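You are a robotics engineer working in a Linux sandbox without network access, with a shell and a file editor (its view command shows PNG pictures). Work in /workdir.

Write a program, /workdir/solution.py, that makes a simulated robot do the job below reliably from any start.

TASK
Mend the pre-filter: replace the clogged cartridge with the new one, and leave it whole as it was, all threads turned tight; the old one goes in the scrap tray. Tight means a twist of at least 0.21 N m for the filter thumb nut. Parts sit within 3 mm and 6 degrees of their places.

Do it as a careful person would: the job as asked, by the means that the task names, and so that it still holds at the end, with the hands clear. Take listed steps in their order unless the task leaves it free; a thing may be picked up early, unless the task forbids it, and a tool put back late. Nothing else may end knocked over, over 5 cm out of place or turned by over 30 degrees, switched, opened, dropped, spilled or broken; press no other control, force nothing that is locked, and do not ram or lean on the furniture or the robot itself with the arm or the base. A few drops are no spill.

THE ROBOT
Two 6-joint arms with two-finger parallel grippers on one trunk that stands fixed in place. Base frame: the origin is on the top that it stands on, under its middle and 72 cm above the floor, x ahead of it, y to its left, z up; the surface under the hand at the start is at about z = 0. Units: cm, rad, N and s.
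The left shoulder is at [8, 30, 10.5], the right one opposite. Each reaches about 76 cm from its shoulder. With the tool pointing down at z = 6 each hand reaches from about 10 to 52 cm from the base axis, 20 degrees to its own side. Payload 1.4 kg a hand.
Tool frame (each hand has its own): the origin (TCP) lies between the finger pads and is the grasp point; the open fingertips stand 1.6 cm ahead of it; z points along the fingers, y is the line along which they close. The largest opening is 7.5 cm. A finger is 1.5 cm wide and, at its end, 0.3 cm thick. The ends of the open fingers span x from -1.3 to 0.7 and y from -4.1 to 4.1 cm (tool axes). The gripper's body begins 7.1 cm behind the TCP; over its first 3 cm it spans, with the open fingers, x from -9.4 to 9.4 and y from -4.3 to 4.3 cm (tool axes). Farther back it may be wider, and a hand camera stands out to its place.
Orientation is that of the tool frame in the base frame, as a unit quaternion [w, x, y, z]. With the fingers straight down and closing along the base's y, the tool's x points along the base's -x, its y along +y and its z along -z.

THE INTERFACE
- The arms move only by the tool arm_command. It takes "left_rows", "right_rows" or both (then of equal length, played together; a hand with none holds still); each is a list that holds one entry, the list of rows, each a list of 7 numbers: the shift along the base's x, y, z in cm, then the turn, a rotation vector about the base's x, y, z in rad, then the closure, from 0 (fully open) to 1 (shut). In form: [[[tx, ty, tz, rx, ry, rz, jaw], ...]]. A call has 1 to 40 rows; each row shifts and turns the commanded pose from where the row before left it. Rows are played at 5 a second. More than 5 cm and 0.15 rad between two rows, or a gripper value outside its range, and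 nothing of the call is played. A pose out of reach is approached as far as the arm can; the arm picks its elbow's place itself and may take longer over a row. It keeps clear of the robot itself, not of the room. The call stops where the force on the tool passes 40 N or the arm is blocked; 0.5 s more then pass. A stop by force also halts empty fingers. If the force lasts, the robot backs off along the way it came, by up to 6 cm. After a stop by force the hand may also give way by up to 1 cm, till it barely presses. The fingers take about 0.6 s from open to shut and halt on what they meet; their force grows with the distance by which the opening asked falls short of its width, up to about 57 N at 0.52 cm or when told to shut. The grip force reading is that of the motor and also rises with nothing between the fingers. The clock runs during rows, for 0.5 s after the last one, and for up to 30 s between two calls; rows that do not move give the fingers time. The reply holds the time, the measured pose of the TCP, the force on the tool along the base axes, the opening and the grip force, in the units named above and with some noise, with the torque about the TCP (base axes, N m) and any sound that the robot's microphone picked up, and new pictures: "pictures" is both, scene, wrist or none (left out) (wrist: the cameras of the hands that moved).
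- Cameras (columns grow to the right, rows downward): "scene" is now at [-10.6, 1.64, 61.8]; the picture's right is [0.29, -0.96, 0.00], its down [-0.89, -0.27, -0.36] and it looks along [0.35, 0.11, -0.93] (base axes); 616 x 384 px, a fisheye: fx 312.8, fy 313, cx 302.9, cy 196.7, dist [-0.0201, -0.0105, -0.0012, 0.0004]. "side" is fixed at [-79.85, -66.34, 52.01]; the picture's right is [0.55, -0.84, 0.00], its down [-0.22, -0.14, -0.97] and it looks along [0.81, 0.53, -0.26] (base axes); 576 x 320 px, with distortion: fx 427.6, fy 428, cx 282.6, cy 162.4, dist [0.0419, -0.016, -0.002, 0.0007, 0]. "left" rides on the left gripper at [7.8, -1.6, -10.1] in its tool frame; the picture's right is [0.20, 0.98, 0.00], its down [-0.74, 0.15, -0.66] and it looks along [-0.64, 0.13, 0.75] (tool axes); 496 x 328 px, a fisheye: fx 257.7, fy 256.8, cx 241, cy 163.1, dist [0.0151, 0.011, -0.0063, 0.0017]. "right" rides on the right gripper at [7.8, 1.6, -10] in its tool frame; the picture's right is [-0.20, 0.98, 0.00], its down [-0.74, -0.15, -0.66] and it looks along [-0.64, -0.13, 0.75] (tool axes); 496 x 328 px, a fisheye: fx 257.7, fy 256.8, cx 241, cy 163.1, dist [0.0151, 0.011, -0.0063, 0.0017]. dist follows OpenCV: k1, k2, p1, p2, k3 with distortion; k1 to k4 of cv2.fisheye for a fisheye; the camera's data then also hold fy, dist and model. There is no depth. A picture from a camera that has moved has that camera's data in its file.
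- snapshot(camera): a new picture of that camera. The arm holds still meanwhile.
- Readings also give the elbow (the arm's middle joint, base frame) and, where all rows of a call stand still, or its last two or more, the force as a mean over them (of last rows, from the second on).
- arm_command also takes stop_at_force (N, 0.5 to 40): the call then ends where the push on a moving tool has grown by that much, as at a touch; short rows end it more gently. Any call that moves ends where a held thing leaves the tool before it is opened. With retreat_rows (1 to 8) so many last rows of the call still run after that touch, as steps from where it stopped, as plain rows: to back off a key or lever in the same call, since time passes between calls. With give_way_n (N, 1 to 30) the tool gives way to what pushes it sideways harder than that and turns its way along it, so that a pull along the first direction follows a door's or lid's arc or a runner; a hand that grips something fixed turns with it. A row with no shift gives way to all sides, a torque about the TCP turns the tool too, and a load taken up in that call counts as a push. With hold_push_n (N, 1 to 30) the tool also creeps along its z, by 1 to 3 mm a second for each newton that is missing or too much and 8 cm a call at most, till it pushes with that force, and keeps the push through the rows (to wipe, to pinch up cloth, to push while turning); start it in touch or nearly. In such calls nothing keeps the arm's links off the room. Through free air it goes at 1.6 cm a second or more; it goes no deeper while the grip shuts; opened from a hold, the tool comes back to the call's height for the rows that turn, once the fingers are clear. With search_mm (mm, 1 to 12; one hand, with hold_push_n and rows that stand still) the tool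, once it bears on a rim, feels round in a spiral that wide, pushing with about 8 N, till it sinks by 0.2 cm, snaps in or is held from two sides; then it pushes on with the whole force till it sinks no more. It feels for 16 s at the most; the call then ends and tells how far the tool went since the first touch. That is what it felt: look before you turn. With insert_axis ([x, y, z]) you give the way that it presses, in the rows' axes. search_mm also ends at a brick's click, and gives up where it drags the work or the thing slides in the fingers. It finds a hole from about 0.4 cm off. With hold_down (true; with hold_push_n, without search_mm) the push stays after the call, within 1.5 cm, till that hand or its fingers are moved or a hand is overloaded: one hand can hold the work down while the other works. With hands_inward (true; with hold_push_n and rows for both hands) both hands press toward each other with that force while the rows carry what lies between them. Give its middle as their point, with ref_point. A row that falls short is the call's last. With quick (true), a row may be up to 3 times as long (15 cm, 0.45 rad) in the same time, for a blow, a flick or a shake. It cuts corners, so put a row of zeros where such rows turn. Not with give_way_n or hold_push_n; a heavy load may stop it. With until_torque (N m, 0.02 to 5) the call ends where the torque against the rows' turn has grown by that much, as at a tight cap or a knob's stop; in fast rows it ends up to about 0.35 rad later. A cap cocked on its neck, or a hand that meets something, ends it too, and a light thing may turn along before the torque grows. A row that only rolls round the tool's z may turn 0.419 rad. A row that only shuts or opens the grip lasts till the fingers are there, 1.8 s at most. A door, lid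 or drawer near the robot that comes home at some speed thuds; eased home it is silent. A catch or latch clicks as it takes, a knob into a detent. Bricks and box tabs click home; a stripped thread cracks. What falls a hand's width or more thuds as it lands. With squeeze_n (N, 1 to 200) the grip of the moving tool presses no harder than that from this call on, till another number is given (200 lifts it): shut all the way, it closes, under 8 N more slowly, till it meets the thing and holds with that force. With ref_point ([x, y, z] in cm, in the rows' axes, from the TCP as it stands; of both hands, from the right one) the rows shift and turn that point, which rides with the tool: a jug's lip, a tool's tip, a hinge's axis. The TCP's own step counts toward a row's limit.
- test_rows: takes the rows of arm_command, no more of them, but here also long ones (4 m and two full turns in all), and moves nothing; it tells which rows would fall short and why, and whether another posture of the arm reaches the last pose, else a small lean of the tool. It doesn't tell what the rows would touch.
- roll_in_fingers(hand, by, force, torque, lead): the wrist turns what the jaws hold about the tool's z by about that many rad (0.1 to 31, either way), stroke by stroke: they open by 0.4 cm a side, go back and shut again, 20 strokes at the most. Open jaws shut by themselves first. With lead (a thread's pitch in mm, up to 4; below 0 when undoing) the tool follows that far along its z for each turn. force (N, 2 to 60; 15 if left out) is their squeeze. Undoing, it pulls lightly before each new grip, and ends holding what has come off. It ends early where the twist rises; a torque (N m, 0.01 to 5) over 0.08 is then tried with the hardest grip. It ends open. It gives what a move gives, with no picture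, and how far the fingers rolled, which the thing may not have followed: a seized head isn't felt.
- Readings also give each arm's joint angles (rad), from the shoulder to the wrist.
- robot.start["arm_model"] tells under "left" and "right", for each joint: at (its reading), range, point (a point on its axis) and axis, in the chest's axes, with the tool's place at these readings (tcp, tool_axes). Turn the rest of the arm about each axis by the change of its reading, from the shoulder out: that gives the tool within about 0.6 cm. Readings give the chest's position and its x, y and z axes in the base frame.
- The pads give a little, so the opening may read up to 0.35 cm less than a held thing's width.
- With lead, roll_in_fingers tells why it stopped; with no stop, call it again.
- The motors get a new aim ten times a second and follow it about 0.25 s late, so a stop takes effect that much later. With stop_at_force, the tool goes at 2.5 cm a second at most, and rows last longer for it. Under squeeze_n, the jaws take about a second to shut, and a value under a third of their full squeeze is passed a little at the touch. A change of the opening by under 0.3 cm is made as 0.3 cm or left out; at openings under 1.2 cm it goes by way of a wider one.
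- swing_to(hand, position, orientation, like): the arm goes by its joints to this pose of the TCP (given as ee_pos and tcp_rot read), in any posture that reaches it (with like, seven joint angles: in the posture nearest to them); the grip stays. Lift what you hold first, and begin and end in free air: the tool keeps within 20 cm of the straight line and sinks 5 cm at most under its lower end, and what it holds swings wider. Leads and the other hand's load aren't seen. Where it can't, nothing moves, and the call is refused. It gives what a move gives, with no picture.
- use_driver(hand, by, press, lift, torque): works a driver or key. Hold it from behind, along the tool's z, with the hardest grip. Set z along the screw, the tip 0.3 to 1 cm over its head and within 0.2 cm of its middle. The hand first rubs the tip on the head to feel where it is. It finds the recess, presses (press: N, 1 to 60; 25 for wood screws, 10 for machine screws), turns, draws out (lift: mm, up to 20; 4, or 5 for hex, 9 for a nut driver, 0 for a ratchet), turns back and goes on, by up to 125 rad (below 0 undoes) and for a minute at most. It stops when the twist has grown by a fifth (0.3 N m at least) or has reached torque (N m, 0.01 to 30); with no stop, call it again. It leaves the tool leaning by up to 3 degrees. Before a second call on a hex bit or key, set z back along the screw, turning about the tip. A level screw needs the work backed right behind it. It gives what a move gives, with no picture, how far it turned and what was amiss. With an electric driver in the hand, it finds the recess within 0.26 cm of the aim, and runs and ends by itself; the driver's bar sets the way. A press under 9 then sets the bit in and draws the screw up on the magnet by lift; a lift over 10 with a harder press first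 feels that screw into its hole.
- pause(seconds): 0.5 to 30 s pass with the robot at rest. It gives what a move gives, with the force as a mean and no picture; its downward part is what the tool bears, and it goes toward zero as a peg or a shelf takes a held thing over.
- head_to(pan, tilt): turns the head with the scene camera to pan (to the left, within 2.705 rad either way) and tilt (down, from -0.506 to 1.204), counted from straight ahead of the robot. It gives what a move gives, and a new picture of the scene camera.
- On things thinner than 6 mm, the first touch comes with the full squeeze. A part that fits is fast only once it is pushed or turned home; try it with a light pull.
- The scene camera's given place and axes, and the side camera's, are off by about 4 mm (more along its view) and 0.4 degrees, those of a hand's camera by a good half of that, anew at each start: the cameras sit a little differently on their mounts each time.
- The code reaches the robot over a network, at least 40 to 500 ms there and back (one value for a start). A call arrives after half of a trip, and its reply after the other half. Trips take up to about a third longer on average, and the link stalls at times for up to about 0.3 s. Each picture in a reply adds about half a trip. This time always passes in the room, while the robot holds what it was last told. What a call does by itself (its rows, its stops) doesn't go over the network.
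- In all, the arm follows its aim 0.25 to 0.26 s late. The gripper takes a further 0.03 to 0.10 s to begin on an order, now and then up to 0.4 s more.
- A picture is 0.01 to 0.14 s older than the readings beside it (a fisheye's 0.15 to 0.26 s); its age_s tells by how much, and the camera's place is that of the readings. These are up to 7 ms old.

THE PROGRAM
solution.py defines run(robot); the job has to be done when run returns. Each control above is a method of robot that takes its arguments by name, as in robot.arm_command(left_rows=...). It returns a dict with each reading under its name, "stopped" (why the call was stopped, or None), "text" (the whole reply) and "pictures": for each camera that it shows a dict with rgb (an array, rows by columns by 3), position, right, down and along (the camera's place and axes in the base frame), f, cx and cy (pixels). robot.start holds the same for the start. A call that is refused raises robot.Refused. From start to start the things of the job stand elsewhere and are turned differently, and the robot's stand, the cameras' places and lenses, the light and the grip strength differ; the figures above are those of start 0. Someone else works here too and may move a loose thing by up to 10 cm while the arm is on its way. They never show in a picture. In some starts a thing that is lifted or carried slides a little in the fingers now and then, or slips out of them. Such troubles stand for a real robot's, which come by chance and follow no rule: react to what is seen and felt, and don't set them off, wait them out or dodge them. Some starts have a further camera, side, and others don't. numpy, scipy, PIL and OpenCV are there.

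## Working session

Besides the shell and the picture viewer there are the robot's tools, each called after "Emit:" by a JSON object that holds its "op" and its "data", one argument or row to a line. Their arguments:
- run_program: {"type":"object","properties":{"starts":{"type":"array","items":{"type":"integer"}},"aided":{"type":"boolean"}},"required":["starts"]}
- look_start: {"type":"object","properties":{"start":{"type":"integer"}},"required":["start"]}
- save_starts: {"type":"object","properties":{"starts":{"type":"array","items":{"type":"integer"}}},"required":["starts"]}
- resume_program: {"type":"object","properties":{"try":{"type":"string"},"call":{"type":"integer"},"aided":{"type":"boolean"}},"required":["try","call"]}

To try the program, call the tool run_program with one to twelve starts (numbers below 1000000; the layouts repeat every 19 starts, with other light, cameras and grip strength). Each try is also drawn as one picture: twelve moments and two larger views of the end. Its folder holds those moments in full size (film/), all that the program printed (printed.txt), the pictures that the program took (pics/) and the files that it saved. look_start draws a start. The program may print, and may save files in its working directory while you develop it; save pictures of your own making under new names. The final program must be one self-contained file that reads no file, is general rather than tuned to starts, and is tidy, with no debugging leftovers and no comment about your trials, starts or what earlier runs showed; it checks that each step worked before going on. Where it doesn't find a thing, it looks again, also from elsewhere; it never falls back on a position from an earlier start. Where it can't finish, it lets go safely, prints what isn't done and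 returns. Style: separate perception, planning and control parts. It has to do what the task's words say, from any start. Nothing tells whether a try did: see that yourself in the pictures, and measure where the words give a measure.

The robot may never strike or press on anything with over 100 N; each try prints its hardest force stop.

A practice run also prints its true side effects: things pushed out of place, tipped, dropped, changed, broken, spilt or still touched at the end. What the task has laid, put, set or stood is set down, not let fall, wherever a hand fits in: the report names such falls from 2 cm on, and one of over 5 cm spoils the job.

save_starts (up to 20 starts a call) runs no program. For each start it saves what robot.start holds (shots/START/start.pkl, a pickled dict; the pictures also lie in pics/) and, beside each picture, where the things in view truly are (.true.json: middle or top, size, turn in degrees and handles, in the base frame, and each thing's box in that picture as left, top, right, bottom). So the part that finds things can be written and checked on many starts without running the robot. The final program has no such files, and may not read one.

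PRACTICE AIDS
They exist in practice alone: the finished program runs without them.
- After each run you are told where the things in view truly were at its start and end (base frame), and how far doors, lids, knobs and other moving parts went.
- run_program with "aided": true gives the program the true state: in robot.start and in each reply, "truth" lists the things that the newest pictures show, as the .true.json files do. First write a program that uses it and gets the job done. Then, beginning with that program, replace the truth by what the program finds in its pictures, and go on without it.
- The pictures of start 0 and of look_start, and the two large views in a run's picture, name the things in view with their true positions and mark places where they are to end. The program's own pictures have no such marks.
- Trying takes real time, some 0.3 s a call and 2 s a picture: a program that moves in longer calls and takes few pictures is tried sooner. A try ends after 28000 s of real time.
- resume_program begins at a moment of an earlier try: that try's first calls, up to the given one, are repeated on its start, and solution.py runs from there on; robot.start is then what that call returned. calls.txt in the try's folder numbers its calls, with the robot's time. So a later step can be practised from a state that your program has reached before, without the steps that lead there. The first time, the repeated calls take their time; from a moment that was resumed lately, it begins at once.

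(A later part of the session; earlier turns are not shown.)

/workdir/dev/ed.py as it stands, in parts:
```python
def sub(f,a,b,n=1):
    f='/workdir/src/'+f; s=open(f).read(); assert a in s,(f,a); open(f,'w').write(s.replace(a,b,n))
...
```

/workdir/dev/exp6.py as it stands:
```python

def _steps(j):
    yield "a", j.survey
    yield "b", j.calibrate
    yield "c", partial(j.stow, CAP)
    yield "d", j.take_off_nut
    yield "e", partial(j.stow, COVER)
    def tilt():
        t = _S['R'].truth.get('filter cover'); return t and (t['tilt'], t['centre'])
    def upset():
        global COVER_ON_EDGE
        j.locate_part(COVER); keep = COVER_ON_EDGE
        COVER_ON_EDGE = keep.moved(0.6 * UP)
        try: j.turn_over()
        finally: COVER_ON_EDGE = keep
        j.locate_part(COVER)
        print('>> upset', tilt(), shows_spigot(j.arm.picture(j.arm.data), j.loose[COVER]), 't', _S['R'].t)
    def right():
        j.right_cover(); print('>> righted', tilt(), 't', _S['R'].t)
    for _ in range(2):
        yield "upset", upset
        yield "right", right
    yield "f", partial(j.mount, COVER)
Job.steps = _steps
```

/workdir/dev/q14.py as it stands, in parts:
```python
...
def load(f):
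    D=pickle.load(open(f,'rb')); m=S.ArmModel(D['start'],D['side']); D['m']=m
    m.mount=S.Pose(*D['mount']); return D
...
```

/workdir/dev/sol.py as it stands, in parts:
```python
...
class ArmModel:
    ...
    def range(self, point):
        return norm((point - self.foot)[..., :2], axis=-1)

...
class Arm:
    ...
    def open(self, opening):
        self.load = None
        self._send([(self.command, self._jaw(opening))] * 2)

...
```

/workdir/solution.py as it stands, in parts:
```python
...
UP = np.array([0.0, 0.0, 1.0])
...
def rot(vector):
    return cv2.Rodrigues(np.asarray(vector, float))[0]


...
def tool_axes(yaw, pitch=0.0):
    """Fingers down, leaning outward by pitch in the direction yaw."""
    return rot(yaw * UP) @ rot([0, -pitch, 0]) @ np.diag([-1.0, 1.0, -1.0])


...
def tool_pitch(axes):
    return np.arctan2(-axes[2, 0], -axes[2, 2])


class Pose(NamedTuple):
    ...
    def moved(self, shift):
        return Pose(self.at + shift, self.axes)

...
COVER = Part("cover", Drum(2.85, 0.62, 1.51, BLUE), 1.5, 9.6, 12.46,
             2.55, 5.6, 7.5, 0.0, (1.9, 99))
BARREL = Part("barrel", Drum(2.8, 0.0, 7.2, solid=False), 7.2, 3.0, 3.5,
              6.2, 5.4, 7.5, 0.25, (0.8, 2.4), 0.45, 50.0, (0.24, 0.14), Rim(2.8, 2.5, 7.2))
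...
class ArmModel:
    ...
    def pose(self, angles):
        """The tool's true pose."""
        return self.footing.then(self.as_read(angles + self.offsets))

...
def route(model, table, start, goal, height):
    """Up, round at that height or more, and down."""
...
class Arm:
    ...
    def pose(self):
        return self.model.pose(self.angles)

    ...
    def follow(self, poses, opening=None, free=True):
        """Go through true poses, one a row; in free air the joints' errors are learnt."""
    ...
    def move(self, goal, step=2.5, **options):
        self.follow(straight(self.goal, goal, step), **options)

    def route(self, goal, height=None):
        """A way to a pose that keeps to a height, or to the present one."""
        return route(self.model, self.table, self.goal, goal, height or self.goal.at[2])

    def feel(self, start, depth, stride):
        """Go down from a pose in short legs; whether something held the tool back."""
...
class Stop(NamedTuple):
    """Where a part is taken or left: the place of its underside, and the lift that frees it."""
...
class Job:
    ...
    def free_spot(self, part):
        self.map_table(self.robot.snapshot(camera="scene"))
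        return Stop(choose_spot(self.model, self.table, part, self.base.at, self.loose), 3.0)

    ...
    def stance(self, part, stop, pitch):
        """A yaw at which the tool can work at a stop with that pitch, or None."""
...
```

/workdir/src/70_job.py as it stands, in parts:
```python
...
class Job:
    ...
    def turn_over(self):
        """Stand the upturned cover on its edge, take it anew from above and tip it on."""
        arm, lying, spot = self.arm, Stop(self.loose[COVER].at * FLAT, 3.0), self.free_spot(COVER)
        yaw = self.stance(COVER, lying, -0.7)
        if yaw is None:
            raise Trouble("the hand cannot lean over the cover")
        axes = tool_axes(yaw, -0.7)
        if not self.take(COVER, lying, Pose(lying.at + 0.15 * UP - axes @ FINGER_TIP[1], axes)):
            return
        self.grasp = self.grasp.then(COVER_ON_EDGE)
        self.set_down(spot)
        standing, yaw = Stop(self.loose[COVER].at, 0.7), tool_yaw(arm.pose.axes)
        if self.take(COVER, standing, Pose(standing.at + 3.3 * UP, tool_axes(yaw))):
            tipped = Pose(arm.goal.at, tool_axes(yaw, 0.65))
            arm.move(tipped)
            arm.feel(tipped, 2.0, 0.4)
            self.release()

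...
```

```bash
cd /workdir; grep -n -A3 "FINGER_TIP\b" src/*.py | head -60; cat src/50_plan.py; cat dev/e43.py | head -80
```

```text
src/20_shapes.py:16:FINGER_TIP = [(-2.6, 0, -1.2), (-0.675, 0, 1.5), (0.57, 0, 1.54),
src/20_shapes.py-17-              (0.74, 0.2, 1.39), (0.68, 0.71, -1.2)]
src/20_shapes.py-18-FINGER_ROOT = [(0.7, 2.5, -4.9), (0.7, 2.7, -7.1), (0.7, 0, -7.1)]
src/20_shapes.py-19-FINGER_BACK = [(-6.5, 0, -6.7)]
--
src/20_shapes.py:144:            corners = self.corners(FINGER_TIP, side)
src/20_shapes.py-145-            for a, b in zip(corners, corners[1:]):
src/20_shapes.py-146-                outward = side * unit(np.cross(b - a, a - eye))
src/20_shapes.py-147-                rows.append(line_edges(a, b, outward, DARK, 0.2))
--
src/50_plan.py:182:    fingers = [Fingers(opening, np.zeros(3)).corners(FINGER_TIP + FINGER_ROOT, side)
src/50_plan.py-183-               for side in (-1, 1)]
src/50_plan.py-184-    hand = pose.outer(np.vstack([HAND_UNDERSIDE, *fingers]))
src/50_plan.py-185-    gaps = [[table.headroom(pose)]]
--
src/60_arm.py:252:        corners = (FINGER_TIP[2:] + FINGER_ROOT if between_fingers
src/60_arm.py:253:                   else FINGER_TIP + FINGER_ROOT + FINGER_BACK)
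src/60_arm.py-254-        for side in (-1, 1):
src/60_arm.py-255-            picture.hide(tool.outer(fingers.corners(corners, side)), 1 if between_fingers else 2)
src/60_arm.py-256-        picture.hide(tool.outer(HAND_BODY))
--
src/70_job.py:398:        if not self.take(COVER, lying, Pose(lying.at + 0.15 * UP - axes @ FINGER_TIP[1], axes)):
src/70_job.py-399-            return
src/70_job.py-400-        self.grasp = self.grasp.then(COVER_ON_EDGE)
src/70_job.py-401-        self.set_down(spot)

# =============================================================================
# Planning
# =============================================================================

SAFE_HEIGHT = 15.0             # nothing that the arm passes over is taller
NEAREST_HIGH = 16.0            # nearer to its foot the arm cannot hold the hand high
PARKED = 1.2                   # bearing of an idle arm, away from the other one
TRUNK_ROOM = 10.0
JOINT_MARGIN = 0.05
TURNS = (0.0, 0.45, -0.45, 0.8, -0.8, 1.2, -1.2, 1.6, -1.6)
PITCHES = (0.0, 0.1, 0.2, 0.25, 0.35, 0.45, 0.55, 0.65, 0.75, 0.85)
INWARD_PITCHES = (-0.2, -0.35, -0.5, -0.65, -0.8)

# Views of the filter that set the joints' errors apart: height, turn, pitch, aside.
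CALIBRATION_VIEWS = (
    (20.0, 0.0, 0.25, (-1, 0)), (19.0, 0.7, 0.2, (-1, -3)), (18.5, -0.7, 0.2, (-1, 3)),
    (17.5, 0.0, 0.45, (0, 0)), (17.0, 0.0, 0.1, (-3, -4.5)), (17.0, 0.8, 0.0, (-3, -2)),
    (17.0, 1.6, 0.0, (-2.5, 0)), (17.0, 0.0, 0.1, (-3, 4.5)), (17.0, -0.8, 0.0, (-3, 2)),
    (17.0, -1.6, 0.0, (-2.5, 0)), (16.8, 0.0, 0.0, (-4, 0)))


def choose_arm(arms, base, trays):
    """The arm that has the filter nearest, if the trays are within its reach."""
    def cost(arm):
        farthest = max(arm.model.range(tray) for tray in trays)
        return arm.model.range(base) + 2 * max(0.0, farthest - 62)
    return min(arms, key=cost)


def eased(count):
    """Shares of a way, one for each row, that end gently."""
    return np.r_[np.arange(1, count), count - 0.35, count - 0.1, count] / count


def straight(start, goal, step=2.5, turn=0.12):
    length = norm(goal.at - start.at)
    count = int(max(1, np.ceil(length / step),
                    np.ceil(norm(rotvec(goal.axes @ start.axes.T)) / turn)))
    shares = eased(count) if length / count > 0.6 else np.arange(1, count + 1) / count
    return [start.toward(goal, share) for share in shares]


def arc(model, start, goal):
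    """A way round the arm's foot, along which the hand keeps facing outward."""
    def polar(pose):
        bearing, yaw = model.bearing(pose.at), tool_yaw(pose.axes)
        place = np.array([bearing, model.range(pose.at), pose.at[2], wrap(yaw - bearing)])
        return place, Pose(np.zeros(3), rot(-yaw * UP) @ pose.axes)

    (first, first_lean), (last, last_lean) = polar(start), polar(goal)
    swing, stretch, rise, roll = np.abs(last - first)
    length = np.hypot(swing * max(first[1], last[1]), np.hypot(stretch, rise))
    angle = max(swing, roll, abs(last[0] + last[3] - first[0] - first[3]))
    angle += norm(rotvec(last_lean.axes @ first_lean.axes.T))
    way = []
    for share in eased(int(max(1, np.ceil(length / 3.2), np.ceil(angle / 0.12)))):
        bearing, reach, height, turn = first + share * (last - first)
        way.append(Pose(model.foot + reach * heading(bearing) + height * UP,
                        rot((bearing + turn) * UP) @ first_lean.toward(last_lean, share).axes))
    return way


def within_reach(model, pose, near, most=0.6):
    """The pose, leaning outward as far as the joints need; and its angles."""
    hinge = np.cross(heading(model.bearing(pose.at)), UP)
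    for lean in np.arange(0, most + 0.01, 0.04):
        leaning = Pose(pose.at, rot(lean * hinge) @ pose.axes)
        angles, margin = model.solve(leaning, near)
        if margin > JOINT_MARGIN:
            break
    return leaning, angles


def seed_angles(model, point):
    """Joint angles from which the inverse kinematics finds the usual posture."""
    return np.r_[model.rest[0] + model.hinges[0, 2] * model.bearing(point), model.rest[1:]]


def reachable(model, poses):
    return all(model.solve(pose, seed_angles(model, pose.at))[1] > JOINT_MARGIN
               for pose in poses)


def raised_to(model, pose, height):
    raised = pose.moved(max(0.0, height - pose.at[2]) * UP)
    return within_reach(model, raised, seed_angles(model, pose.at))[0]


def corner(model, pose, height):
    """Where a way at that height begins or ends: over a pose, but not too near the foot."""
    outward = np.clip(NEAREST_HIGH - model.range(pose.at), 0, max(0.0, height - pose.at[2]))
    return raised_to(model, pose.moved(outward * heading(model.bearing(pose.at))), height)


def swing(model, table, start, goal):
    """An arc, drawn in toward the arm's foot as far as large things ask."""
    def drawn_in(pose, reach):
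        return pose.moved(min(0.0, reach - model.range(pose.at)) * heading(model.bearing(pose.at)))

    def room(pose):
        load = min(pose.at[2], SAFE_HEIGHT) - table.rise(pose.at + ring(3.0)).max()
        return min(3, table.headroom(pose) // 1, load // 1)

    ways = [arc(model, start, goal)]
    for reach in (27, 24, 21, 18):
        corners = start, drawn_in(start, reach), drawn_in(goal, reach), goal
        ways.append([pose for a, b in zip(corners, corners[1:]) if norm(b.at - a.at) > 0
                     for pose in arc(model, a, b)] or ways[0])
    return max(ways, key=lambda way: min(map(room, way)))


def route(model, table, start, goal, height):
    """Up, round at that height or more, and down."""
    first, last = corner(model, start, height), corner(model, goal, height)
    way = straight(start, first) if first.at[2] > start.at[2] + 0.3 else []
    near = seed_angles(model, start.at)
    for pose in swing(model, table, way[-1] if way else start, last):
        pose, near = within_reach(model, pose, near)
        way.append(pose)
    return way + straight(last, goal)


def roll(point, first, last, rise=0.0, pace=0.38):
    """A turn of the upright tool about a point, from one yaw to another."""
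    shares = np.cumsum(np.r_[0.4, np.ones(int(abs(last - first) / pace)), 0.5, 0.1])
    return [Pose(point + share * rise * UP, tool_axes(first + share * (last - first)))
            for share in shares / shares[-1]]


def vantage(model, point, height, turn, pitch, aside):
    """A tool pose at that height, aimed at a point that lies `aside` of its axis, or None."""
    bearing = model.bearing(point)
    for lean in np.arange(pitch, 0.9, 0.05):
        axes = rot(lean * np.cross(heading(bearing), UP)) @ tool_axes(bearing + turn)
        aim = point - axes[:, :2] @ aside
        at = aim + axes[:, 2] * (height - aim[2]) / axes[2, 2]
        pose = Pose(at + max(0.0, NEAREST_HIGH - model.range(at)) * heading(bearing), axes)
        if reachable(model, [pose]):
            x, y, z = pose.inner(point * FLAT + min(point[2], BLOCK.top) * UP) - model.mount.at
            return pose if -x > 0.2 * z and abs(y) < 0.7 * z else None
    return None


def lookouts(model, point):
    """Points to aim at in search of a thing that has left its place."""
    axes = rot(model.bearing(point) * UP)
    return [point * FLAT + axes @ offset
            for offset in ((0, 0, 0), (-6, 0, 0), (0, 8, 0), (0, -8, 0), (7, 0, 0))]


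def parking(model, bearing):
    return Pose(model.foot + 22 * heading(bearing) + 20 * UP, tool_axes(bearing, 0.35))


def choose_spot(model, table, part, base, taken):
    """Bare table for a part, handy for the arm and clear of the other things."""
    bearings, reaches = np.meshgrid(np.arange(-2.0, 2.0, 0.04), np.arange(18.0, 40.0))
    bearings, reaches = bearings.ravel(), reaches.ravel()
    outward = heading(bearings)
    spots = model.foot + reaches[:, None] * outward
    gaps = [table.clearance(spots) - part.opening / 2 - 1.5,
            norm((spots - base) * FLAT, axis=1) - 14.5,
            norm(spots + 5 * outward, axis=1) - TRUNK_ROOM]
    for other, pose in taken.items():
        gaps.append(norm((spots - pose.at) * FLAT, axis=1)
                    - (10.0 if part.tall or other.tall else 8.0))
    room = np.min(gaps, 0)
    beyond = np.max([table.rise(spots + 11.5 * heading(bearings + turn))
                     for turn in (-0.45, 0, 0.45)], 0)
    cost = (0.4 * np.abs(bearings - model.bearing(base)) + ((reaches - 25) / 8) ** 2
            + 0.25 * np.maximum(2 - room, 0) + 10 * np.maximum(-room, 0)
            + 0.1 * beyond + 0.1 * np.maximum(8 - spots[:, 0], 0)
            + 0.4 * np.maximum(23 - reaches, 0))
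    if room[cost.argmin()] < -1.5:
        raise Trouble(f"there is no room on the table for the {part.name}")
    return spots[cost.argmin()]


def crowding(table, things, pose, opening):
    """How far the hand at a pose reaches into the room of (drum, place) things and the map."""
    fingers = [Fingers(opening, np.zeros(3)).corners(FINGER_TIP + FINGER_ROOT, side)
               for side in (-1, 1)]
    hand = pose.outer(np.vstack([HAND_UNDERSIDE, *fingers]))
    gaps = [[table.headroom(pose)]]
    for drum, place in things:
        gaps.append(np.maximum(norm((hand - place) * FLAT, axis=1) - drum.radius,
                               hand[:, 2] - drum.top))
    return max(0.0, 2.0 - np.concatenate(gaps).min())


def legs(depth, stride):
    """Depths on the way down to `depth`, at most `stride` apart."""
    return np.linspace(0, depth, 1 + int(np.ceil(abs(depth) / stride)))[1:]


def sweep_patterns(yaw):
    """Lists of level offsets for a caught part: single ones, and stars across its hole."""
    for index, width in enumerate(2 * (0.3, 0.3, 0.5, 0.4, 0.3)):
        angle = yaw + 1.2 * index
        yield [width * heading(angle)]
        yield 0.3 * heading(angle + (np.pi + 0.55) * np.arange(5))
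        yield [-width * heading(angle)]


def next_probe(misses, yaw, scatter):
    """Where a hole most likely is, off the aim, after it was missed at these offsets."""
    places, play = grid(0.66, 0.03), 0.09
    local = places @ rot(yaw * UP) / (*scatter, 1)
    odds = (1 + (local ** 2).sum(1) / 6) ** -4
    for miss in misses:
        odds *= 1 - 0.85 * np.exp(-(norm(places - miss * FLAT, axis=1) / play) ** 4)
    caught = norm(places[:, None] - places, axis=-1) < play + 0.01
    return places[(caught @ odds).argmax()]
from ed import *
# --- perception
sub('35_see.py','def see_scrap_tray(','''def shows_spigot(picture, pose):
    """Whether the cover has rings on top, as it does when it lies upside down."""
    points = pose.outer(np.arange(1.2, 2.55, 0.05)[:, None, None] * ring(1.0) + COVER.height * UP)
    shade = np.log(picture.read(picture.rgb, picture.project(points)).sum(-1) + 1e-3)
    shade = ndimage.uniform_filter1d(shade, 3, axis=0)
    return np.median(np.abs(shade[6:] - 2 * shade[3:-3] + shade[:-6]).max(0)) > 0.25


def see_scrap_tray(''')
sub('30_map.py','''        """Height of the hand at a pose over the large things."""
        body = pose.outer(HAND_UNDERSIDE)
        return (body[:, 2] - self.rise(body)).min()
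''','''        """Height of the hand at a pose over the large things and the trays."""
        body = pose.outer(HAND_UNDERSIDE)
        low = SCRAP_TRAY.top * ~self.read(self.wood, body)
        return (body[:, 2] - np.maximum(self.rise(body), low)).min()
''')
sub('25_parts.py','COVER_MIDDLE = 10.5\n','''COVER_MIDDLE = 10.5
COVER_ON_EDGE = Pose(np.array([-2.85, 0.0, 0.45]), rot([0, 1.54, 0]))    # in the upturned cover
''')
# --- rubbing and easing
between('60_arm.py','    def rub(self','    def trim(self','''    def rub(self, resting, offsets):
        """Lift off a resting pose to an offset, and sweep on with a light push till it sinks."""
        self.move(resting.moved(offsets[0] + 0.2 * UP), step=0.3, free=False)
        for offset in offsets[1:]:
            self.move(resting.moved(offset - 0.3 * UP), step=0.1, free=False)
            if self.pose.at[2] < resting.at[2] - 0.15:
                break

''')
between('50_plan.py','def sweep_patterns(','def next_probe(','''def sweep_patterns(yaw):
    """Lists of level offsets for a caught part: single ones, and stars across its hole."""
    for index, width in enumerate(2 * (0.3, 0.3, 0.5, 0.4, 0.3)):
        angle = yaw + 1.2 * index
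        yield [width * heading(angle)]
        yield 0.3 * heading(angle + (np.pi + 0.55) * np.arange(5))
        yield [-width * heading(angle)]


''')
between('70_job.py','    def slide_down(self):','    def press_home(self):','''    def slide_down(self):
        """Lower the held part to its seat; where it catches, work it about till it sinks."""
        arm, part, line = self.arm, self.held, self.arm.goal
        for offsets in sweep_patterns(tool_yaw(line.axes)):
            arm.feel(arm.goal, arm.goal.then(self.grasp).at[2] - part.seat + 0.5, 1.2)
            if self.held_pose.at[2] < part.seat + 0.35:
                return
            arm.rub(line.moved((arm.pose.at[2] - line.at[2]) * UP), offsets)
        raise Trouble(f"the {part.name} does not reach its seat")

''')
# --- a deflected probe counts where it was meant, too
sub('70_job.py','''            misses.append(arm.pose.at)
''','''            misses.append(arm.pose.at)
            if norm((arm.pose.at - centred.at - probe) * FLAT) > 0.15:
                misses.append(centred.at + probe)
''')
# --- take and turn over
between('70_job.py','    def pick(self','    def lift(self','''    def pick(self, part, target, pitches=None):
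        """Take a part from the rod or the table, with a grip that suits its target."""
        for _ in range(3):
            if part in self.stack:
                self.locate_filter()
                source, grip = self.on_rod(part), part.grip
            else:
                self.locate_part(part)
                source, grip = Stop(self.loose[part].at, 3.0), part.grip - 0.15
            axes = self.grip_axes(part, source, target,
                                  pitches or PITCHES[PITCHES.index(part.pitch):])
            goal = Pose(source.at + grip * UP - part.bite * axes[:, 2] * FLAT, axes)
            if self.take(part, source, goal):
                return
        raise Trouble(f"the fingers missed the {part.name}")

    def take(self, part, source, goal):
        """Shut the fingers at a pose and lift the part; whether they got it."""
        if not self.reach_down(part, goal):
            return False
```

```bash
cd /workdir; for s in 40 48 39; do grep -n -A3 '== .*turn_over' runs/025_start$s/trace.txt | grep settle; done; cat src/35_see.py; cat dev/tail.py
```

```text
71-   #165 t=307.2 settle [24.5  49.96  1.73] 0.12 -> None err [ 0.59 -1.06  5.32]
84-   #182 t=336.0 settle [24.45 49.96  1.73] 0.12 -> None err [ 0.26 -0.98  5.18]
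68-   #159 t=303.4 settle [28.27 51.78  1.73] 0.12 -> None err [-0.88  2.65  4.14]
81-   #176 t=335.4 settle [28.25 51.8   1.73] 0.12 -> None err [-0.11  0.55  4.72]
69-   #160 t=308.4 settle [  9.8  -55.89   1.73] 0.12 -> None err [ 0.03 -0.22  5.55]
82-   #177 t=337.6 settle [  9.77 -55.91   1.73] 0.12 -> None err [-0.01  0.9   5.58]

# =============================================================================
# Perception: the things, from the hand camera
# =============================================================================
# Each function searches within `radius` of a guess and gives None if it fails.

NEAR, FAR = 2.5, 12.0
STANDING = np.array([0.5, 0.5, 0.12, 0.005, 0.005, 0.1])
ANY_WAY = np.array([1.0, 1.0, 1.0, 0.04, 0.04, 0.15])


def half_turn(radius):
    """Turns to try for an oblong: only a thing that was moved may have turned."""
    return np.arange(12) * np.pi / 12 if radius > 2 * NEAR else (0.0,)


def see_landmark(picture, stack, guess, radius):
    """Fit of the whole filter about its cover, for a camera whose pose is unsure."""
    shape = tuple(piece.raised(-COVER_MIDDLE) for piece in filter_shape(stack))
    top = best_fit(picture, shape[1:], guess.moved(COVER_MIDDLE * UP), radius, ANY_WAY)
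    fit = best_of(picture.fit(shape, top.pose.nudged(np.r_[np.zeros(5), turn]), ANY_WAY, reach=7)
                  for turn in half_turn(radius))
    return fit if fit.support > 0.6 and fit.count > 60 else None


def see_filter(picture, stack, guess, radius, blockers=()):
    fit = best_fit(picture, filter_shape(stack), guess, radius, STANDING, blockers,
                   half_turn(radius))
    if fit.support > 0.5 and fit.count > 40:
        return upright(fit.pose.outer(ROD_TOP * UP) * FLAT, fit.pose.yaw)
    return None


def see_part(picture, part, guess, radius, unsure=0.15):
    """A standing part, whose height is known to within `unsure`."""
    def accept(pose):
        colour = picture.colour(pose.outer(part.top_ring))
        return colour is not None and part.tint[0] < tint(colour) < part.tint[1]

    spread = np.array([0.5, 0.5, unsure if radius <= NEAR else 0.5, 0.01, 0.01, 0.0])
    fit = best_fit(picture, part.shape, guess, radius, spread, accept=accept)
    return Pose(fit.pose.at) if fit.support > part.clarity and fit.count > 15 else None


def shows_spigot(picture, pose):
    """Whether the cover has rings on top, as it does when it lies upside down."""
    points = pose.outer(np.arange(1.2, 2.55, 0.05)[:, None, None] * ring(1.0) + COVER.height * UP)
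    shade = np.log(picture.read(picture.rgb, picture.project(points)).sum(-1) + 1e-3)
    shade = ndimage.uniform_filter1d(shade, 3, axis=0)
    return np.median(np.abs(shade[6:] - 2 * shade[3:-3] + shade[:-6]).max(0)) > 0.25


def see_scrap_tray(picture, guess, radius, blockers=()):
    spread = np.array([1.0, 1.0, 0.8, 0.02, 0.02, 0.15])
    fit = best_fit(picture, (SCRAP_TRAY,), guess, radius + 3, spread, blockers, half_turn(FAR)[:6])
    return upright(fit.pose.at, fit.pose.yaw) if fit.support > 0.45 and fit.count > 30 else None


def see_held(picture, part, guess, unsure):
    """A part in the fingers; its frame has its y along the line of the grip."""
    fit = picture.fit(part.shape, guess, np.array([0.3, 0.08, unsure, 0.01, 0.02, 0.0]))
    return fit.pose if fit.support > 0.6 * part.clarity else None


# ------------------------------------------------------------------ development only
import pickle as _pk, os as _os, traceback as _tb, time as _time, json as _json
np.set_printoptions(linewidth=220, suppress=True, precision=2)
_run = run
_TN = {'cap': 'rod cap', 'thumb nut': 'filter thumb nut', 'cover': 'filter cover', 'barrel': 'filter barrel', 'seal': 'cartridge seal',
       'clogged cartridge': 'clogged cartridge', 'new cartridge': 'new cartridge', 'base': 'water filter base', 'scrap': 'scrap tray'}
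class _Log:
    """Logs every call; first replays an old log up to the moment of a resume."""
    def __init__(s, robot, old=None):
        s.robot = robot; s.Refused = robot.Refused if robot else RuntimeError; s.old = old or []; s.log = [s.old[0] if old else robot.start]; s.start = s.log[0]; s.t = 0; s.truth = {}; s.note(s.start)
    def note(s, r):
        s.t = r.get('time', s.t)
        for x in r.get('truth') or []:
            if 'centre' in x: s.truth[x['name']] = x
    def __getattr__(s, name):
        def call(**kw):
            n = len(s.log)
            if n < len(s.old):
                r = s.old[n]
                if r['call'][0] != name: print('!! replay mismatch', n, name, r['call'][0])
            elif s.robot is None: raise SystemExit
            else:
                try: r = getattr(s.robot, name)(**kw)
                except s.robot.Refused as e: r = {'refused': str(e), 'text': 'refused ' + str(e)}
                r['call'] = (name, kw)
            s.log.append(r); s.note(r)
            x = [l for l in r['text'].split('\n') if not l.startswith(('left_', 'right_', 'chest', 'head pan', 'time')) and 'joints allow' not in l and l.strip()]
            if name == 'test_rows': x = [l[:150] for l in x if 'would fall short' in r['text']][:2]
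            if x or r.get('stopped'): print(f'      #{n} t={s.t} {name}', r.get('stopped') or '', *x)
            if 'refused' in r: raise s.Refused(r['refused'])
            return r
        return call
_S = {}
def _true(name):
    x = _S['R'].truth.get(_TN[name])
    return None if x is None else np.array([*x['centre'][:2], x['foot_top_z'][0]])
def _fmt(v):
    if isinstance(v, np.ndarray) and v.ndim > 1: return f'[{len(v)}]'
    if isinstance(v, Part): return v.name
    if isinstance(v, Pose): return f'{v.at}'
    if isinstance(v, Fit): return f'{v.pose.at} s{v.support:.2f} n{v.count}'
    if isinstance(v, (float, np.floating)): return f'{v:.2f}'
    if isinstance(v, (tuple, list)): return '(' + ' '.join(_fmt(x) for x in v[:4]) + ')'
    if isinstance(v, (Picture, dict)) or callable(v): return ''
    return str(v)
def _rel(job, name, at):
    a, b = _true(name), _true('base')
    if a is None or b is None or job.base is None: return ''
    return f" vs truth(rel) {(at - job.base.at - (a - b)) * 10} mm tilt {_S['R'].truth[_TN[name]]['tilt']}"
def _wrap(cls, name, after=None, before=False):
    f = getattr(cls, name) if cls else globals()[name]
    def g(*a, **k):
        R = _S['R']; args = ' '.join(_fmt(x) for x in (a[1:] if cls else a))
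        if before: print(f'== #{len(R.log)} t={R.t} {name} {args}')
        r = f(*a, **k)
        if after: print(f'   #{len(R.log) - 1} t={R.t} {name} {args} -> {_fmt(r)} {after(r, *a, **k)}')
        return r
    setattr(cls, name, g) if cls else globals().__setitem__(name, g)
for _n in ('survey', 'calibrate', 'stow', 'unscrew', 'take_off_nut', 'discard', 'mount', 'screw_down', 'check', 'leave', 'recover'):
    if hasattr(Job, _n): _wrap(Job, _n, before=True)
_wrap(Job, 'survey', lambda r, j: f"{j.arm.side} base {j.base.at} {np.degrees(j.base.yaw):.0f} true {_true('base')} new {j.loose[NEW].at} {_true('new cartridge')} scrap {j.scrap_tray.at} {_true('scrap')}")
_wrap(Job, 'calibrate', lambda r, j: f"err {j.model.errors[:3]} {np.degrees(j.model.errors[3:])} mount {j.model.mount.at - j.model.drawn_mount.at} s{j.model.mount_support:.2f} wood {j.arm.wood}")

_cal = ArmModel.calibrate
def _cal2(s, v, *a):
    r = _cal(s, v, *a); print(f'      calib {len(v)} {r[0]} misfit {r[1] * 10:.2f} mm'); return r
ArmModel.calibrate = _cal2
_bf = best_fit
def best_fit(picture, shape, guess, radius, *a, **k):
    f = _bf(picture, shape, guess, radius, *a, **k)
    if picture.rgb.shape[1] < 600 and len(shape) and (radius > NEAR or not hasattr(shape[0], 'radius') or len(shape) == 1): print(f"      #{len(_S['R'].log) - 1} fit r{radius} d {f.pose.at - guess.at} s{f.support:.2f} n{f.count}")
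    return f
_wrap(Job, 'locate_filter', lambda r, j: f"{j.base.at} true {_true('base')}")
_wrap(Job, 'locate_part', lambda r, j, p: f"{j.loose[p].at}" + _rel(j, p.name, j.loose[p].at))
_wrap(Job, 'locate_scrap_tray', lambda r, j: f"{j.scrap_tray.at}" + _rel(j, 'scrap', j.scrap_tray.at))
_wrap(Job, 'measure_grasp', lambda r, j, *a: f"{j.grasp.at} w {j.arm.width}" + _rel(j, j.held.name, j.held_pose.at))
_wrap(Job, 'grip_axes', lambda r, j, p, s, t: f"pitch {np.arccos(-r[2, 2]):.2f} turn {wrap(tool_yaw(r) - j.model.bearing(s.at)):.2f}".replace('\n', '')) if 0 else None
_ga = Job.grip_axes
def _ga2(j, p, s, t, *a):
    r = _ga(j, p, s, t, *a); print(f"   grip {p.name} pitch {tool_pitch(r):.2f} turn {wrap(tool_yaw(r) - j.model.bearing(s.at)):.2f} from {s.at} to {t.at}"); return r
Job.grip_axes = _ga2
_wrap(Job, 'pick', lambda r, j, *a: f"{j.grasp.at} w {j.arm.width}")
_wrap(Job, 'release', lambda r, j: f"{[p.name[:3] for p in j.stack]} {list(j.loose.values())[-1].at if j.loose else ''}")
_wrap(Job, 'recover', lambda r, j: f"{[p.name[:3] for p in j.stack]} { {k.name[:3]: v.at for k, v in j.loose.items()} }")
_wrap(Job, 'slide_down', lambda r, j: f"rest {(j.held_pose.at[2] - j.held.seat) * 10:.1f} off {(j.held_pose.at - j.base.at)[:2] * 10}")
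_pe = Arm.peck
def _pe2(a, top, d):
    _pe(a, top, d); j = _S['job']; Y = rot(tool_yaw(top.axes) * UP)
    print(f"      #{len(_S['R'].log) - 1} peck level {j.level * 10:.1f} off {((j.held_pose.at - j.base.at) @ Y)[:2] * 10} drift {((a.pose.at - top.at) @ Y)[:2] * 10} F {a.reply[a.side + '_contact_force']} w {a.width}")
Arm.peck = _pe2
_ti = Trouble.__init__
def _ti2(s, *a): _ti(s, *a); print(f"!! #{len(_S['R'].log) - 1} t={_S['R'].t} TROUBLE", *a)
Trouble.__init__ = _ti2
_sh = see_held
def see_held(picture, part, guess, unsure):
    f = picture.fit(part.shape, guess, np.array([0.3, 0.08, unsure, 0.01, 0.02, 0.0]))
    print(f"      held fit d {guess.inner(f.pose.at) * 10} turn {np.degrees(rotvec(guess.axes.T @ f.pose.axes))} s{f.support:.2f} n{f.count}")
    return _sh(picture, part, guess, unsure)
_wrap(Job, 'reach_nut', lambda r, j, *a: '')
_wrap(Job, 'tighten', lambda r, j, *a: ' '.join(str(int(100 * x.get(j.arm.side + '_ft_torque', [0] * 3)[2])) for x in _S['R'].log[-24:]))
_wrap(Arm, 'settle', lambda r, a, g, *x, **k: f"err {(a.pose.at - g.at) * 10}")
_wrap(Arm, 'feel', lambda r, a, g, *x, **k: f"moved {(a.pose.at - g.at) * 10} F {a.reply[a.side + '_contact_force']} w {a.width}")
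_wrap(Arm, 'trim', lambda r, a, g: f"err {(a.pose.at - g.at) * 10} F {a.push} bias {a.bias * 1000}")
_wrap(Arm, 'rub', lambda r, a, g, o: f"h {_S['job'].held_pose.at[2]:.2f} sank {(g.at - a.pose.at)[2] * 10:.1f} F {a.push}")
_wrap(Job, 'turn_over', before=True)
_wrap(None, 'shows_spigot', lambda r, *a: '')
_wrap(Arm, 'shut', lambda r, a, *x: f"w {a.width}")
_st = Arm.stroke
def _st2(a, *x, **k):
    _st(a, *x, **k); print(f"      #{len(_S['R'].log) - 1} stroke t={_S['R'].t} {a.pose.at} w {a.width} T {a.twist} undone {_S['job'].undone:.1f}")
Job_init = Job.__init__
def _init(j, r): Job_init(j, r); _S['job'] = j
Job.__init__ = _init
Arm.stroke = _st2
def run(robot, old=None):
    if robot and robot.start['time'] > 0.5:
        path, n = open('/workdir/dev/resume.txt').read().split()
        old = _pk.load(open(f'/workdir/runs/{path}/log.pkl', 'rb'))[:int(n) + 1]
        print('>> resumed', old[-1].get('time'), robot.start['time'], old[-1].get('left_ee_pos'), robot.start['left_ee_pos'])
    R = _S['R'] = _Log(robot, old)
    import sys, io
    real = sys.stdout
    if robot: sys.stdout = buf = io.StringIO()
    try: _run(R)
    except Exception: print('!! CRASH', _tb.format_exc()[-900:].replace('\n', '\n!! '))
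    finally:
        sys.stdout = real
        if robot:
            open('trace.txt', 'w').write(buf.getvalue())
            for l in buf.getvalue().splitlines():
                if l.startswith(('!!', '>>', 'Could', 'The ')): print(l[:160])
            _pk.dump(R.log, open('log.pkl', 'wb'))
```

```bash
cd /workdir; cat > tmp/a1.py <<'E'
import pickle,sys,numpy as np
np.set_printoptions(linewidth=200,precision=2,suppress=True)
for s,a,b,side in ((45,159,167,'right'),(40,159,167,'left')):
    L=pickle.load(open(f'runs/025_start{s}/log.pkl','rb'))
    for n in range(a,b):
        r=L[n]
        if side+'_ee_pos' not in r: continue
        c=r['call']; rows=c[1].get(side+'_rows')
        print(n,c[0],len(rows[0]) if rows else '',np.sum(rows[0],0)[:3] if rows else '',r[side+'_ee_pos'],r[side+'_contact_force'],r[side+'_ft_torque'],r[side+'_joint angles'],r['stopped'])
E
python tmp/a1.py; sed -n 1,40p src/20_shapes.py; ls runs/025_start45 runs/025_start45/film
```

```text
160 arm_command 30 [ 0.35 -0.85 -7.39] [10.91, -52.67, 3.3] [-0.5, 1.5, 1.6] [0.0, 0.07, -0.04] [-0.932, 0.527, 0.0, 1.89, 1.318, 2.021, -0.625] None
161 arm_command 4 [-0.37  0.46 -1.12] [10.78, -52.58, 2.76] [1.5, 0.6, 5.7] [-0.29, -0.46, 0.13] [-0.937, 0.543, 0.0, 1.897, 1.304, 2.018, -0.63] None
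162 arm_command 1 [ 0.39  0.03 -0.01] [10.89, -52.57, 2.75] [-0.4, 0.2, 7.0] [-0.36, -0.61, 0.1] [-0.932, 0.543, 0.0, 1.897, 1.304, 2.018, -0.628] None
163 arm_command 1 [-0.02  0.09 -0.09] [10.89, -52.56, 2.75] [0.7, -0.9, 6.8] [-0.34, -0.63, 0.02] [-0.932, 0.543, 0.0, 1.897, 1.304, 2.019, -0.628] None
164 arm_command 1 [-0.02  0.08 -0.1 ] [10.89, -52.55, 2.74] [-0.7, 1.0, 6.8] [-0.32, -0.68, 0.04] [-0.93, 0.543, 0.0, 1.897, 1.304, 2.019, -0.627] None
165 arm_command 1 [-0.01  0.08 -0.09] [10.9, -52.55, 2.74] [-0.6, -1.5, 8.2] [-0.22, -0.78, -0.13] [-0.93, 0.545, 0.0, 1.899, 1.304, 2.019, -0.627] None
160 arm_command 24 [-0.21  0.4  -7.72] [24.69, 50.31, 2.99] [-0.2, -1.1, 1.6] [-0.05, -0.03, -0.02] [-1.206, 0.611, 0.0, 1.73, 1.318, 1.084, 0.675] None
161 arm_command 4 [-0.18 -0.09 -1.1 ] [24.64, 50.36, 2.39] [0.7, 0.1, 4.4] [0.34, 0.28, -0.13] [-1.206, 0.627, 0.0, 1.733, 1.302, 1.087, 0.675] None
162 arm_command 1 [0.07 0.49 0.11] [24.6, 50.39, 2.39] [0.2, -2.6, 5.3] [0.45, 0.37, -0.05] [-1.208, 0.627, 0.0, 1.733, 1.302, 1.087, 0.674] None
163 arm_command 1 [-0.06  0.04 -0.09] [24.61, 50.4, 2.39] [0.4, -2.8, 4.5] [0.44, 0.36, 0.0] [-1.21, 0.627, 0.0, 1.733, 1.302, 1.087, 0.674] None
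164 arm_command 1 [-0.03  0.02 -0.09] [24.6, 50.41, 2.38] [0.2, -2.4, 6.0] [0.44, 0.35, -0.01] [-1.21, 0.627, 0.0, 1.733, 1.302, 1.087, 0.672] None
165 arm_command 1 [-0.02  0.02 -0.09] [24.6, 50.42, 2.38] [-1.2, -1.8, 6.2] [0.49, 0.41, -0.02] [-1.21, 0.627, 0.0, 1.733, 1.304, 1.087, 0.672] None

# =============================================================================
# Perception: outlines of the things
# =============================================================================

# Colours are scaled so that the table's wood is (1, 1, 1).  A cue is the mix
# of red, green and blue that is higher inside an outline than outside it.
BLUE = (-1.0, 0.0, 0.5)
GREY = (-1.0, 0.0, 1.0)
GLASS = (-2.5, 0.5, 1.5)
DARK = (-0.8, -0.2, 0.0)
BRASS = (0.0, 0.0, -0.7)
ANY = (0.0, 0.0, 0.0)

# One finger's corners as (tool x, outward from its pad, tool z).
FINGER_TIP = [(-2.6, 0, -1.2), (-0.675, 0, 1.5), (0.57, 0, 1.54),
              (0.74, 0.2, 1.39), (0.68, 0.71, -1.2)]
FINGER_ROOT = [(0.7, 2.5, -4.9), (0.7, 2.7, -7.1), (0.7, 0, -7.1)]
FINGER_BACK = [(-6.5, 0, -6.7)]
HAND_UNDERSIDE = [(x, y, -7.1) for x in (-9.4, -4.7, 0, 4.7, 9.4) for y in (-4.3, 0, 4.3)]
HAND_BODY = [(-6, -7, -5), (-6, 7, -5), (4, 7, -8), (4, -7, -8)]


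def edge_rows(points, along, outward, cue):
    """Outline points, each with its tangent, its outer side and its cue."""
    columns = np.broadcast_arrays(points, along, outward, np.array(cue))
    return np.stack(columns, 1)


def spacing(eye):
    return 0.012 * norm(eye)


def line_edges(start, end, outward, cue, step):
    start, end = np.array(start, float), np.array(end, float)
    count = max(2, round(norm(end - start) / step))
    shares = (np.arange(count)[:, None] + 0.5) / count
    return edge_rows(start + shares * (end - start), unit(end - start),
                     np.array(outward, float), cue)

runs/025_start45:
calls.txt
film
film.png
log.pkl
pics
printed.txt
solution.py
trace.txt

runs/025_start45/film:
00_0s.png
01_19s.png
02_40s.png
03_64s.png
04_85s.png
05_116s.png
06_150s.png
07_190s.png
08_239s.png
09_289s.png
10_352s.png
11_430s.png
```

```bash
cd /workdir/dev; cat > exp7.py <<'E'

def _steps(j):
    yield "a", j.survey
    yield "b", j.calibrate
    def probe():
        arm = j.arm; spot = j.free_spot(BARREL)
        for pitch in (0.0, -0.5, -0.6, -0.7, -0.8, 0.5, 0.6, 0.7, 0.8, 0.9, 1.0):
            yaw = j.stance(COVER, Stop(spot.at + 2 * UP, 3.0), pitch)
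            if yaw is None: print('>> no stance', pitch); continue
            z0 = max(3.0, 9.4 * np.sin(abs(pitch)) - 4.5 * np.cos(pitch) + 1.2)
            top = Pose(spot.at + z0 * UP, tool_axes(yaw, pitch))
            arm.follow(arm.route(top, 9.0 if pitch else j.safe_height), 7.5 if pitch < 0 else 5.7)
            T0 = np.array(arm.reply[arm.side + '_ft_torque'])
            r = arm.feel(top, z0 - 0.3, 0.4)
            T = (np.array(arm.reply[arm.side + '_ft_torque']) - T0) @ rot(yaw * UP)
            print(f'>> pitch {pitch} {tool_pitch(arm.pose.axes):.3f} touched {r} z {arm.pose.at[2]:.2f} F {arm.push} T {T}')
            arm.move(top.moved(2 * UP))
    yield "p", probe
Job.steps = _steps
E
cat tail.py exp7.py > exp7t.py; python build.py exp7t; cp ../solution.py data/sol_026.py; cat build.py
```

```text
import glob,sys
s=''.join(open(f).read() for f in sorted(glob.glob('/workdir/src/*.py')))
open('/workdir/dev/sol.py','w').write(s)
if len(sys.argv)>1:
    tail='' if sys.argv[1]=='final' else open(f'/workdir/dev/{sys.argv[1]}.py').read()
    open('/workdir/solution.py','w').write(s+tail)
```

Emit:
{"op": "run_program", "data": {
  "starts": [45,40],
  "aided": true
}}

```text
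start 45: the program ran to its end; ended at 223 s after 148 calls; force stops 0; side effects: none; picture: runs/026_start45/film.png
truly, at the start (base frame, cm): water filter base middle [18.2, -4.3, 6.6], turned -136.0 degrees; new cartridge middle [16.5, 19.3, 3.5], turned -82.0 degrees; filter barrel middle [18.2, -4.3, 6.6], turned -136.0 degrees; filter cover middle [18.2, -4.3, 10.3], turned -136.0 degrees; filter thumb nut middle [18.2, -4.3, 11.7], turned -136.0 degrees; rod cap middle [18.2, -4.3, 13.3], turned -136.0 degrees; clogged cartridge middle [18.2, -4.3, 6.0], turned -136.0 degrees; scrap tray top [21.7, -24.3, 0.4], turned -85.0 degrees; scrap tray middle [21.7, -24.3, 1.3], turned -85.0 degrees; water filter leaflet middle [42.1, -5.6, 13.3], turned -94.0 degrees; blue cartridge tray middle [16.5, 19.3, 1.1], turned -82.0 degrees; rechargeable battery middle [64.2, 15.5, 31.5], turned 90.0 degrees; flat batteries drawer middle [67.7, 13.8, 30.4], slid to 0.0 (shut 0.0, open 9.0); coat buttons drawer middle [67.7, 13.8, 37.0], slid to 0.0 (shut 0.0, open 9.0); spare pegs drawer middle [67.7, 4.6, 30.4], slid to 0.0 (shut 0.0, open 9.0); odds and ends drawer middle [67.7, -13.8, 30.4], slid to 0.0 (shut 0.0, open 9.0)
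truly, at the end (base frame, cm): water filter base middle [18.2, -4.3, 6.6], turned -136.0 degrees; new cartridge middle [16.5, 19.3, 3.5], turned -82.0 degrees; filter barrel middle [18.2, -4.3, 6.6], turned -136.0 degrees; filter cover middle [18.2, -4.3, 10.3], turned -136.0 degrees; filter thumb nut middle [18.2, -4.3, 11.7], turned -136.0 degrees; rod cap middle [18.2, -4.3, 13.3], turned -136.0 degrees; clogged cartridge middle [18.2, -4.3, 6.0], turned -136.0 degrees; scrap tray top [21.7, -24.3, 0.4], turned -85.0 degrees; scrap tray middle [21.7, -24.3, 1.3], turned -85.0 degrees; blue cartridge tray middle [16.5, 19.3, 1.1], turned -82.0 degrees
truly, parts that move: flat batteries drawer slides from 0 (shut) to 90 (open) mm: 0 at the start, 0 to 0 on the way, 0 at the end; coat buttons drawer slides from 0 (shut) to 90 (open) mm: 0 at the start, 0 to 0 on the way, 0 at the end; spare pegs drawer slides from 0 (shut) to 90 (open) mm: 0 at the start, 0 to 0 on the way, 0 at the end; odds and ends drawer slides from 0 (shut) to 90 (open) mm: 0 at the start, 0 to 0 on the way, 0 at the end
>> pitch 0.0 0.006 touched True z 1.77 F 8.4 T [-0.19  0.03  0.04]
>> pitch -0.5 -0.497 touched True z 2.00 F 5.8 T [-0.11 -0.13  0.09]
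>> pitch -0.6 -0.601 touched True z 2.01 F 4.5 T [-0.09 -0.04  0.09]
>> pitch -0.7 -0.698 touched True z 2.26 F 5.5 T [-0.15 -0.48  0.16]
>> pitch -0.8 -0.799 touched True z 3.32 F 5.7 T [-0.16 -0.5   0.2 ]
>> pitch 0.5 0.496 touched True z 1.89 F 10.8 T [-0.26  0.04 -0.09]
>> pitch 0.6 0.592 touched True z 1.88 F 11.9 T [0.29 0.07 0.12]
>> pitch 0.7 0.694 touched True z 1.86 F 12.2 T [0.28 0.04 0.09]
>> pitch 0.8 0.803 touched True z 1.82 F 12.3 T [-0.36  0.01 -0.15]
>> pitch 0.9 0.905 touched True z 1.60 F 16.7 T [-0.54  0.05 -0.33]
>> pitch 1.0 0.995 touched True z 2.72 F 18.1 T [0.27 2.63 0.06]
The filter is whole and tight, with the new cartridge in it.

start 40: the program ran to its end; ended at 230 s after 156 calls; force stops 0; side effects: none; picture: runs/026_start40/film.png
truly, at the start (base frame, cm): water filter base middle [17.2, 9.6, 6.6], turned -61.0 degrees; new cartridge middle [20.5, 30.0, 3.5], turned -90.0 degrees; cartridge seal middle [17.2, 9.6, 9.6], turned -61.0 degrees; filter barrel middle [17.2, 9.6, 6.6], turned -61.0 degrees; filter cover middle [17.2, 9.6, 10.3], turned -61.0 degrees; filter thumb nut middle [17.2, 9.6, 11.7], turned -61.0 degrees; rod cap middle [17.2, 9.6, 13.3], turned -61.0 degrees; clogged cartridge middle [17.2, 9.6, 6.0], turned -61.0 degrees; scrap tray top [20.5, -20.0, 0.4], turned -90.0 degrees; blue cartridge tray middle [20.5, 30.0, 1.1], turned -90.0 degrees; scrap tray middle [20.5, -20.0, 1.3], turned -90.0 degrees; water filter leaflet middle [47.5, 0.4, 13.3], turned -85.0 degrees; rechargeable battery middle [64.2, 20.5, 31.5], turned 90.0 degrees; flat batteries drawer middle [67.7, 18.8, 30.4], slid to 0.0 (shut 0.0, open 9.0); spare pegs drawer middle [67.7, 9.6, 30.4], slid to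 0.0 (shut 0.0, open 9.0); odds and ends drawer middle [67.7, -8.8, 30.4], slid to 0.0 (shut 0.0, open 9.0)
truly, at the end (base frame, cm): water filter base middle [17.2, 9.6, 6.6], turned -61.0 degrees; new cartridge middle [20.5, 30.0, 3.5], turned -90.0 degrees; cartridge seal middle [17.2, 9.6, 9.6], turned -61.0 degrees; filter barrel middle [17.2, 9.6, 6.6], turned -61.0 degrees; filter cover middle [17.2, 9.6, 10.3], turned -61.0 degrees; filter thumb nut middle [17.2, 9.6, 11.7], turned -61.0 degrees; rod cap middle [17.2, 9.6, 13.3], turned -61.0 degrees; clogged cartridge middle [17.2, 9.6, 6.0], turned -61.0 degrees; scrap tray top [20.5, -20.0, 0.4], turned -90.0 degrees; blue cartridge tray middle [20.5, 30.0, 1.1], turned -90.0 degrees; scrap tray middle [20.5, -20.0, 1.3], turned -90.0 degrees
truly, parts that move: flat batteries drawer slides from 0 (shut) to 90 (open) mm: 0 at the start, 0 to 0 on the way, 0 at the end; spare pegs drawer slides from 0 (shut) to 90 (open) mm: 0 at the start, 0 to 0 on the way, 0 at the end; odds and ends drawer slides from 0 (shut) to 90 (open) mm: 0 at the start, 0 to 0 on the way, 0 at the end; spare batteries drawer slides from 0 (shut) to 90 (open) mm: 0 at the start, 0 to 0 on the way, 0 at the end
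>> pitch 0.0 0.012 touched True z 1.57 F 5.5 T [-0.08  0.01  0.  ]
>> pitch -0.5 -0.496 touched True z 1.79 F 5.4 T [ 0.19 -0.01 -0.12]
>> pitch -0.6 -0.606 touched True z 1.78 F 5.9 T [ 0.05 -0.1  -0.11]
>> pitch -0.7 -0.696 touched True z 1.97 F 6.5 T [ 0.2  -0.62 -0.18]
>> pitch -0.8 -0.799 touched True z 3.10 F 6.3 T [ 0.21 -0.57 -0.21]
>> pitch 0.5 0.495 touched True z 1.70 F 9.8 T [-0.21  0.02 -0.03]
>> pitch 0.6 0.603 touched True z 1.68 F 11.8 T [0.15 0.04 0.22]
>> pitch 0.7 0.705 touched True z 1.64 F 8.6 T [-0.15  0.07 -0.05]
>> pitch 0.8 0.810 touched True z 1.59 F 9.3 T [-0.27 -0.01 -0.1 ]
>> pitch 0.9 0.905 touched True z 1.51 F 8.6 T [-0.06 -0.   -0.03]
>> pitch 1.0 0.998 touched True z 2.64 F 10.0 T [-0.03  1.16 -0.16]
The filter is whole and tight, with the new cartridge in it.
```

```bash
cd /workdir/dev; cat ed.py; cat > e44.py <<'E'
from ed import *
sub('70_job.py','yaw = self.stance(COVER, lying, -0.7)','yaw = self.stance(COVER, lying, -0.62)')
sub('70_job.py','axes = tool_axes(yaw, -0.7)','axes = tool_axes(yaw, -0.62)')
sub('70_job.py','lying.at + 0.15 * UP - axes','lying.at + 0.35 * UP - axes')
E
python e44.py; cat tail.py exp6.py > exp6t.py; python build.py exp6t; cp ../solution.py data/sol_027.py
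```

```text
def sub(f,a,b,n=1):
    f='/workdir/src/'+f; s=open(f).read(); assert a in s,(f,a); open(f,'w').write(s.replace(a,b,n))
def between(f,a,b,new):
    f='/workdir/src/'+f; s=open(f).read(); i=s.index(a); j=s.index(b,i+1) if b else len(s); open(f,'w').write(s[:i]+new+s[j:])
```

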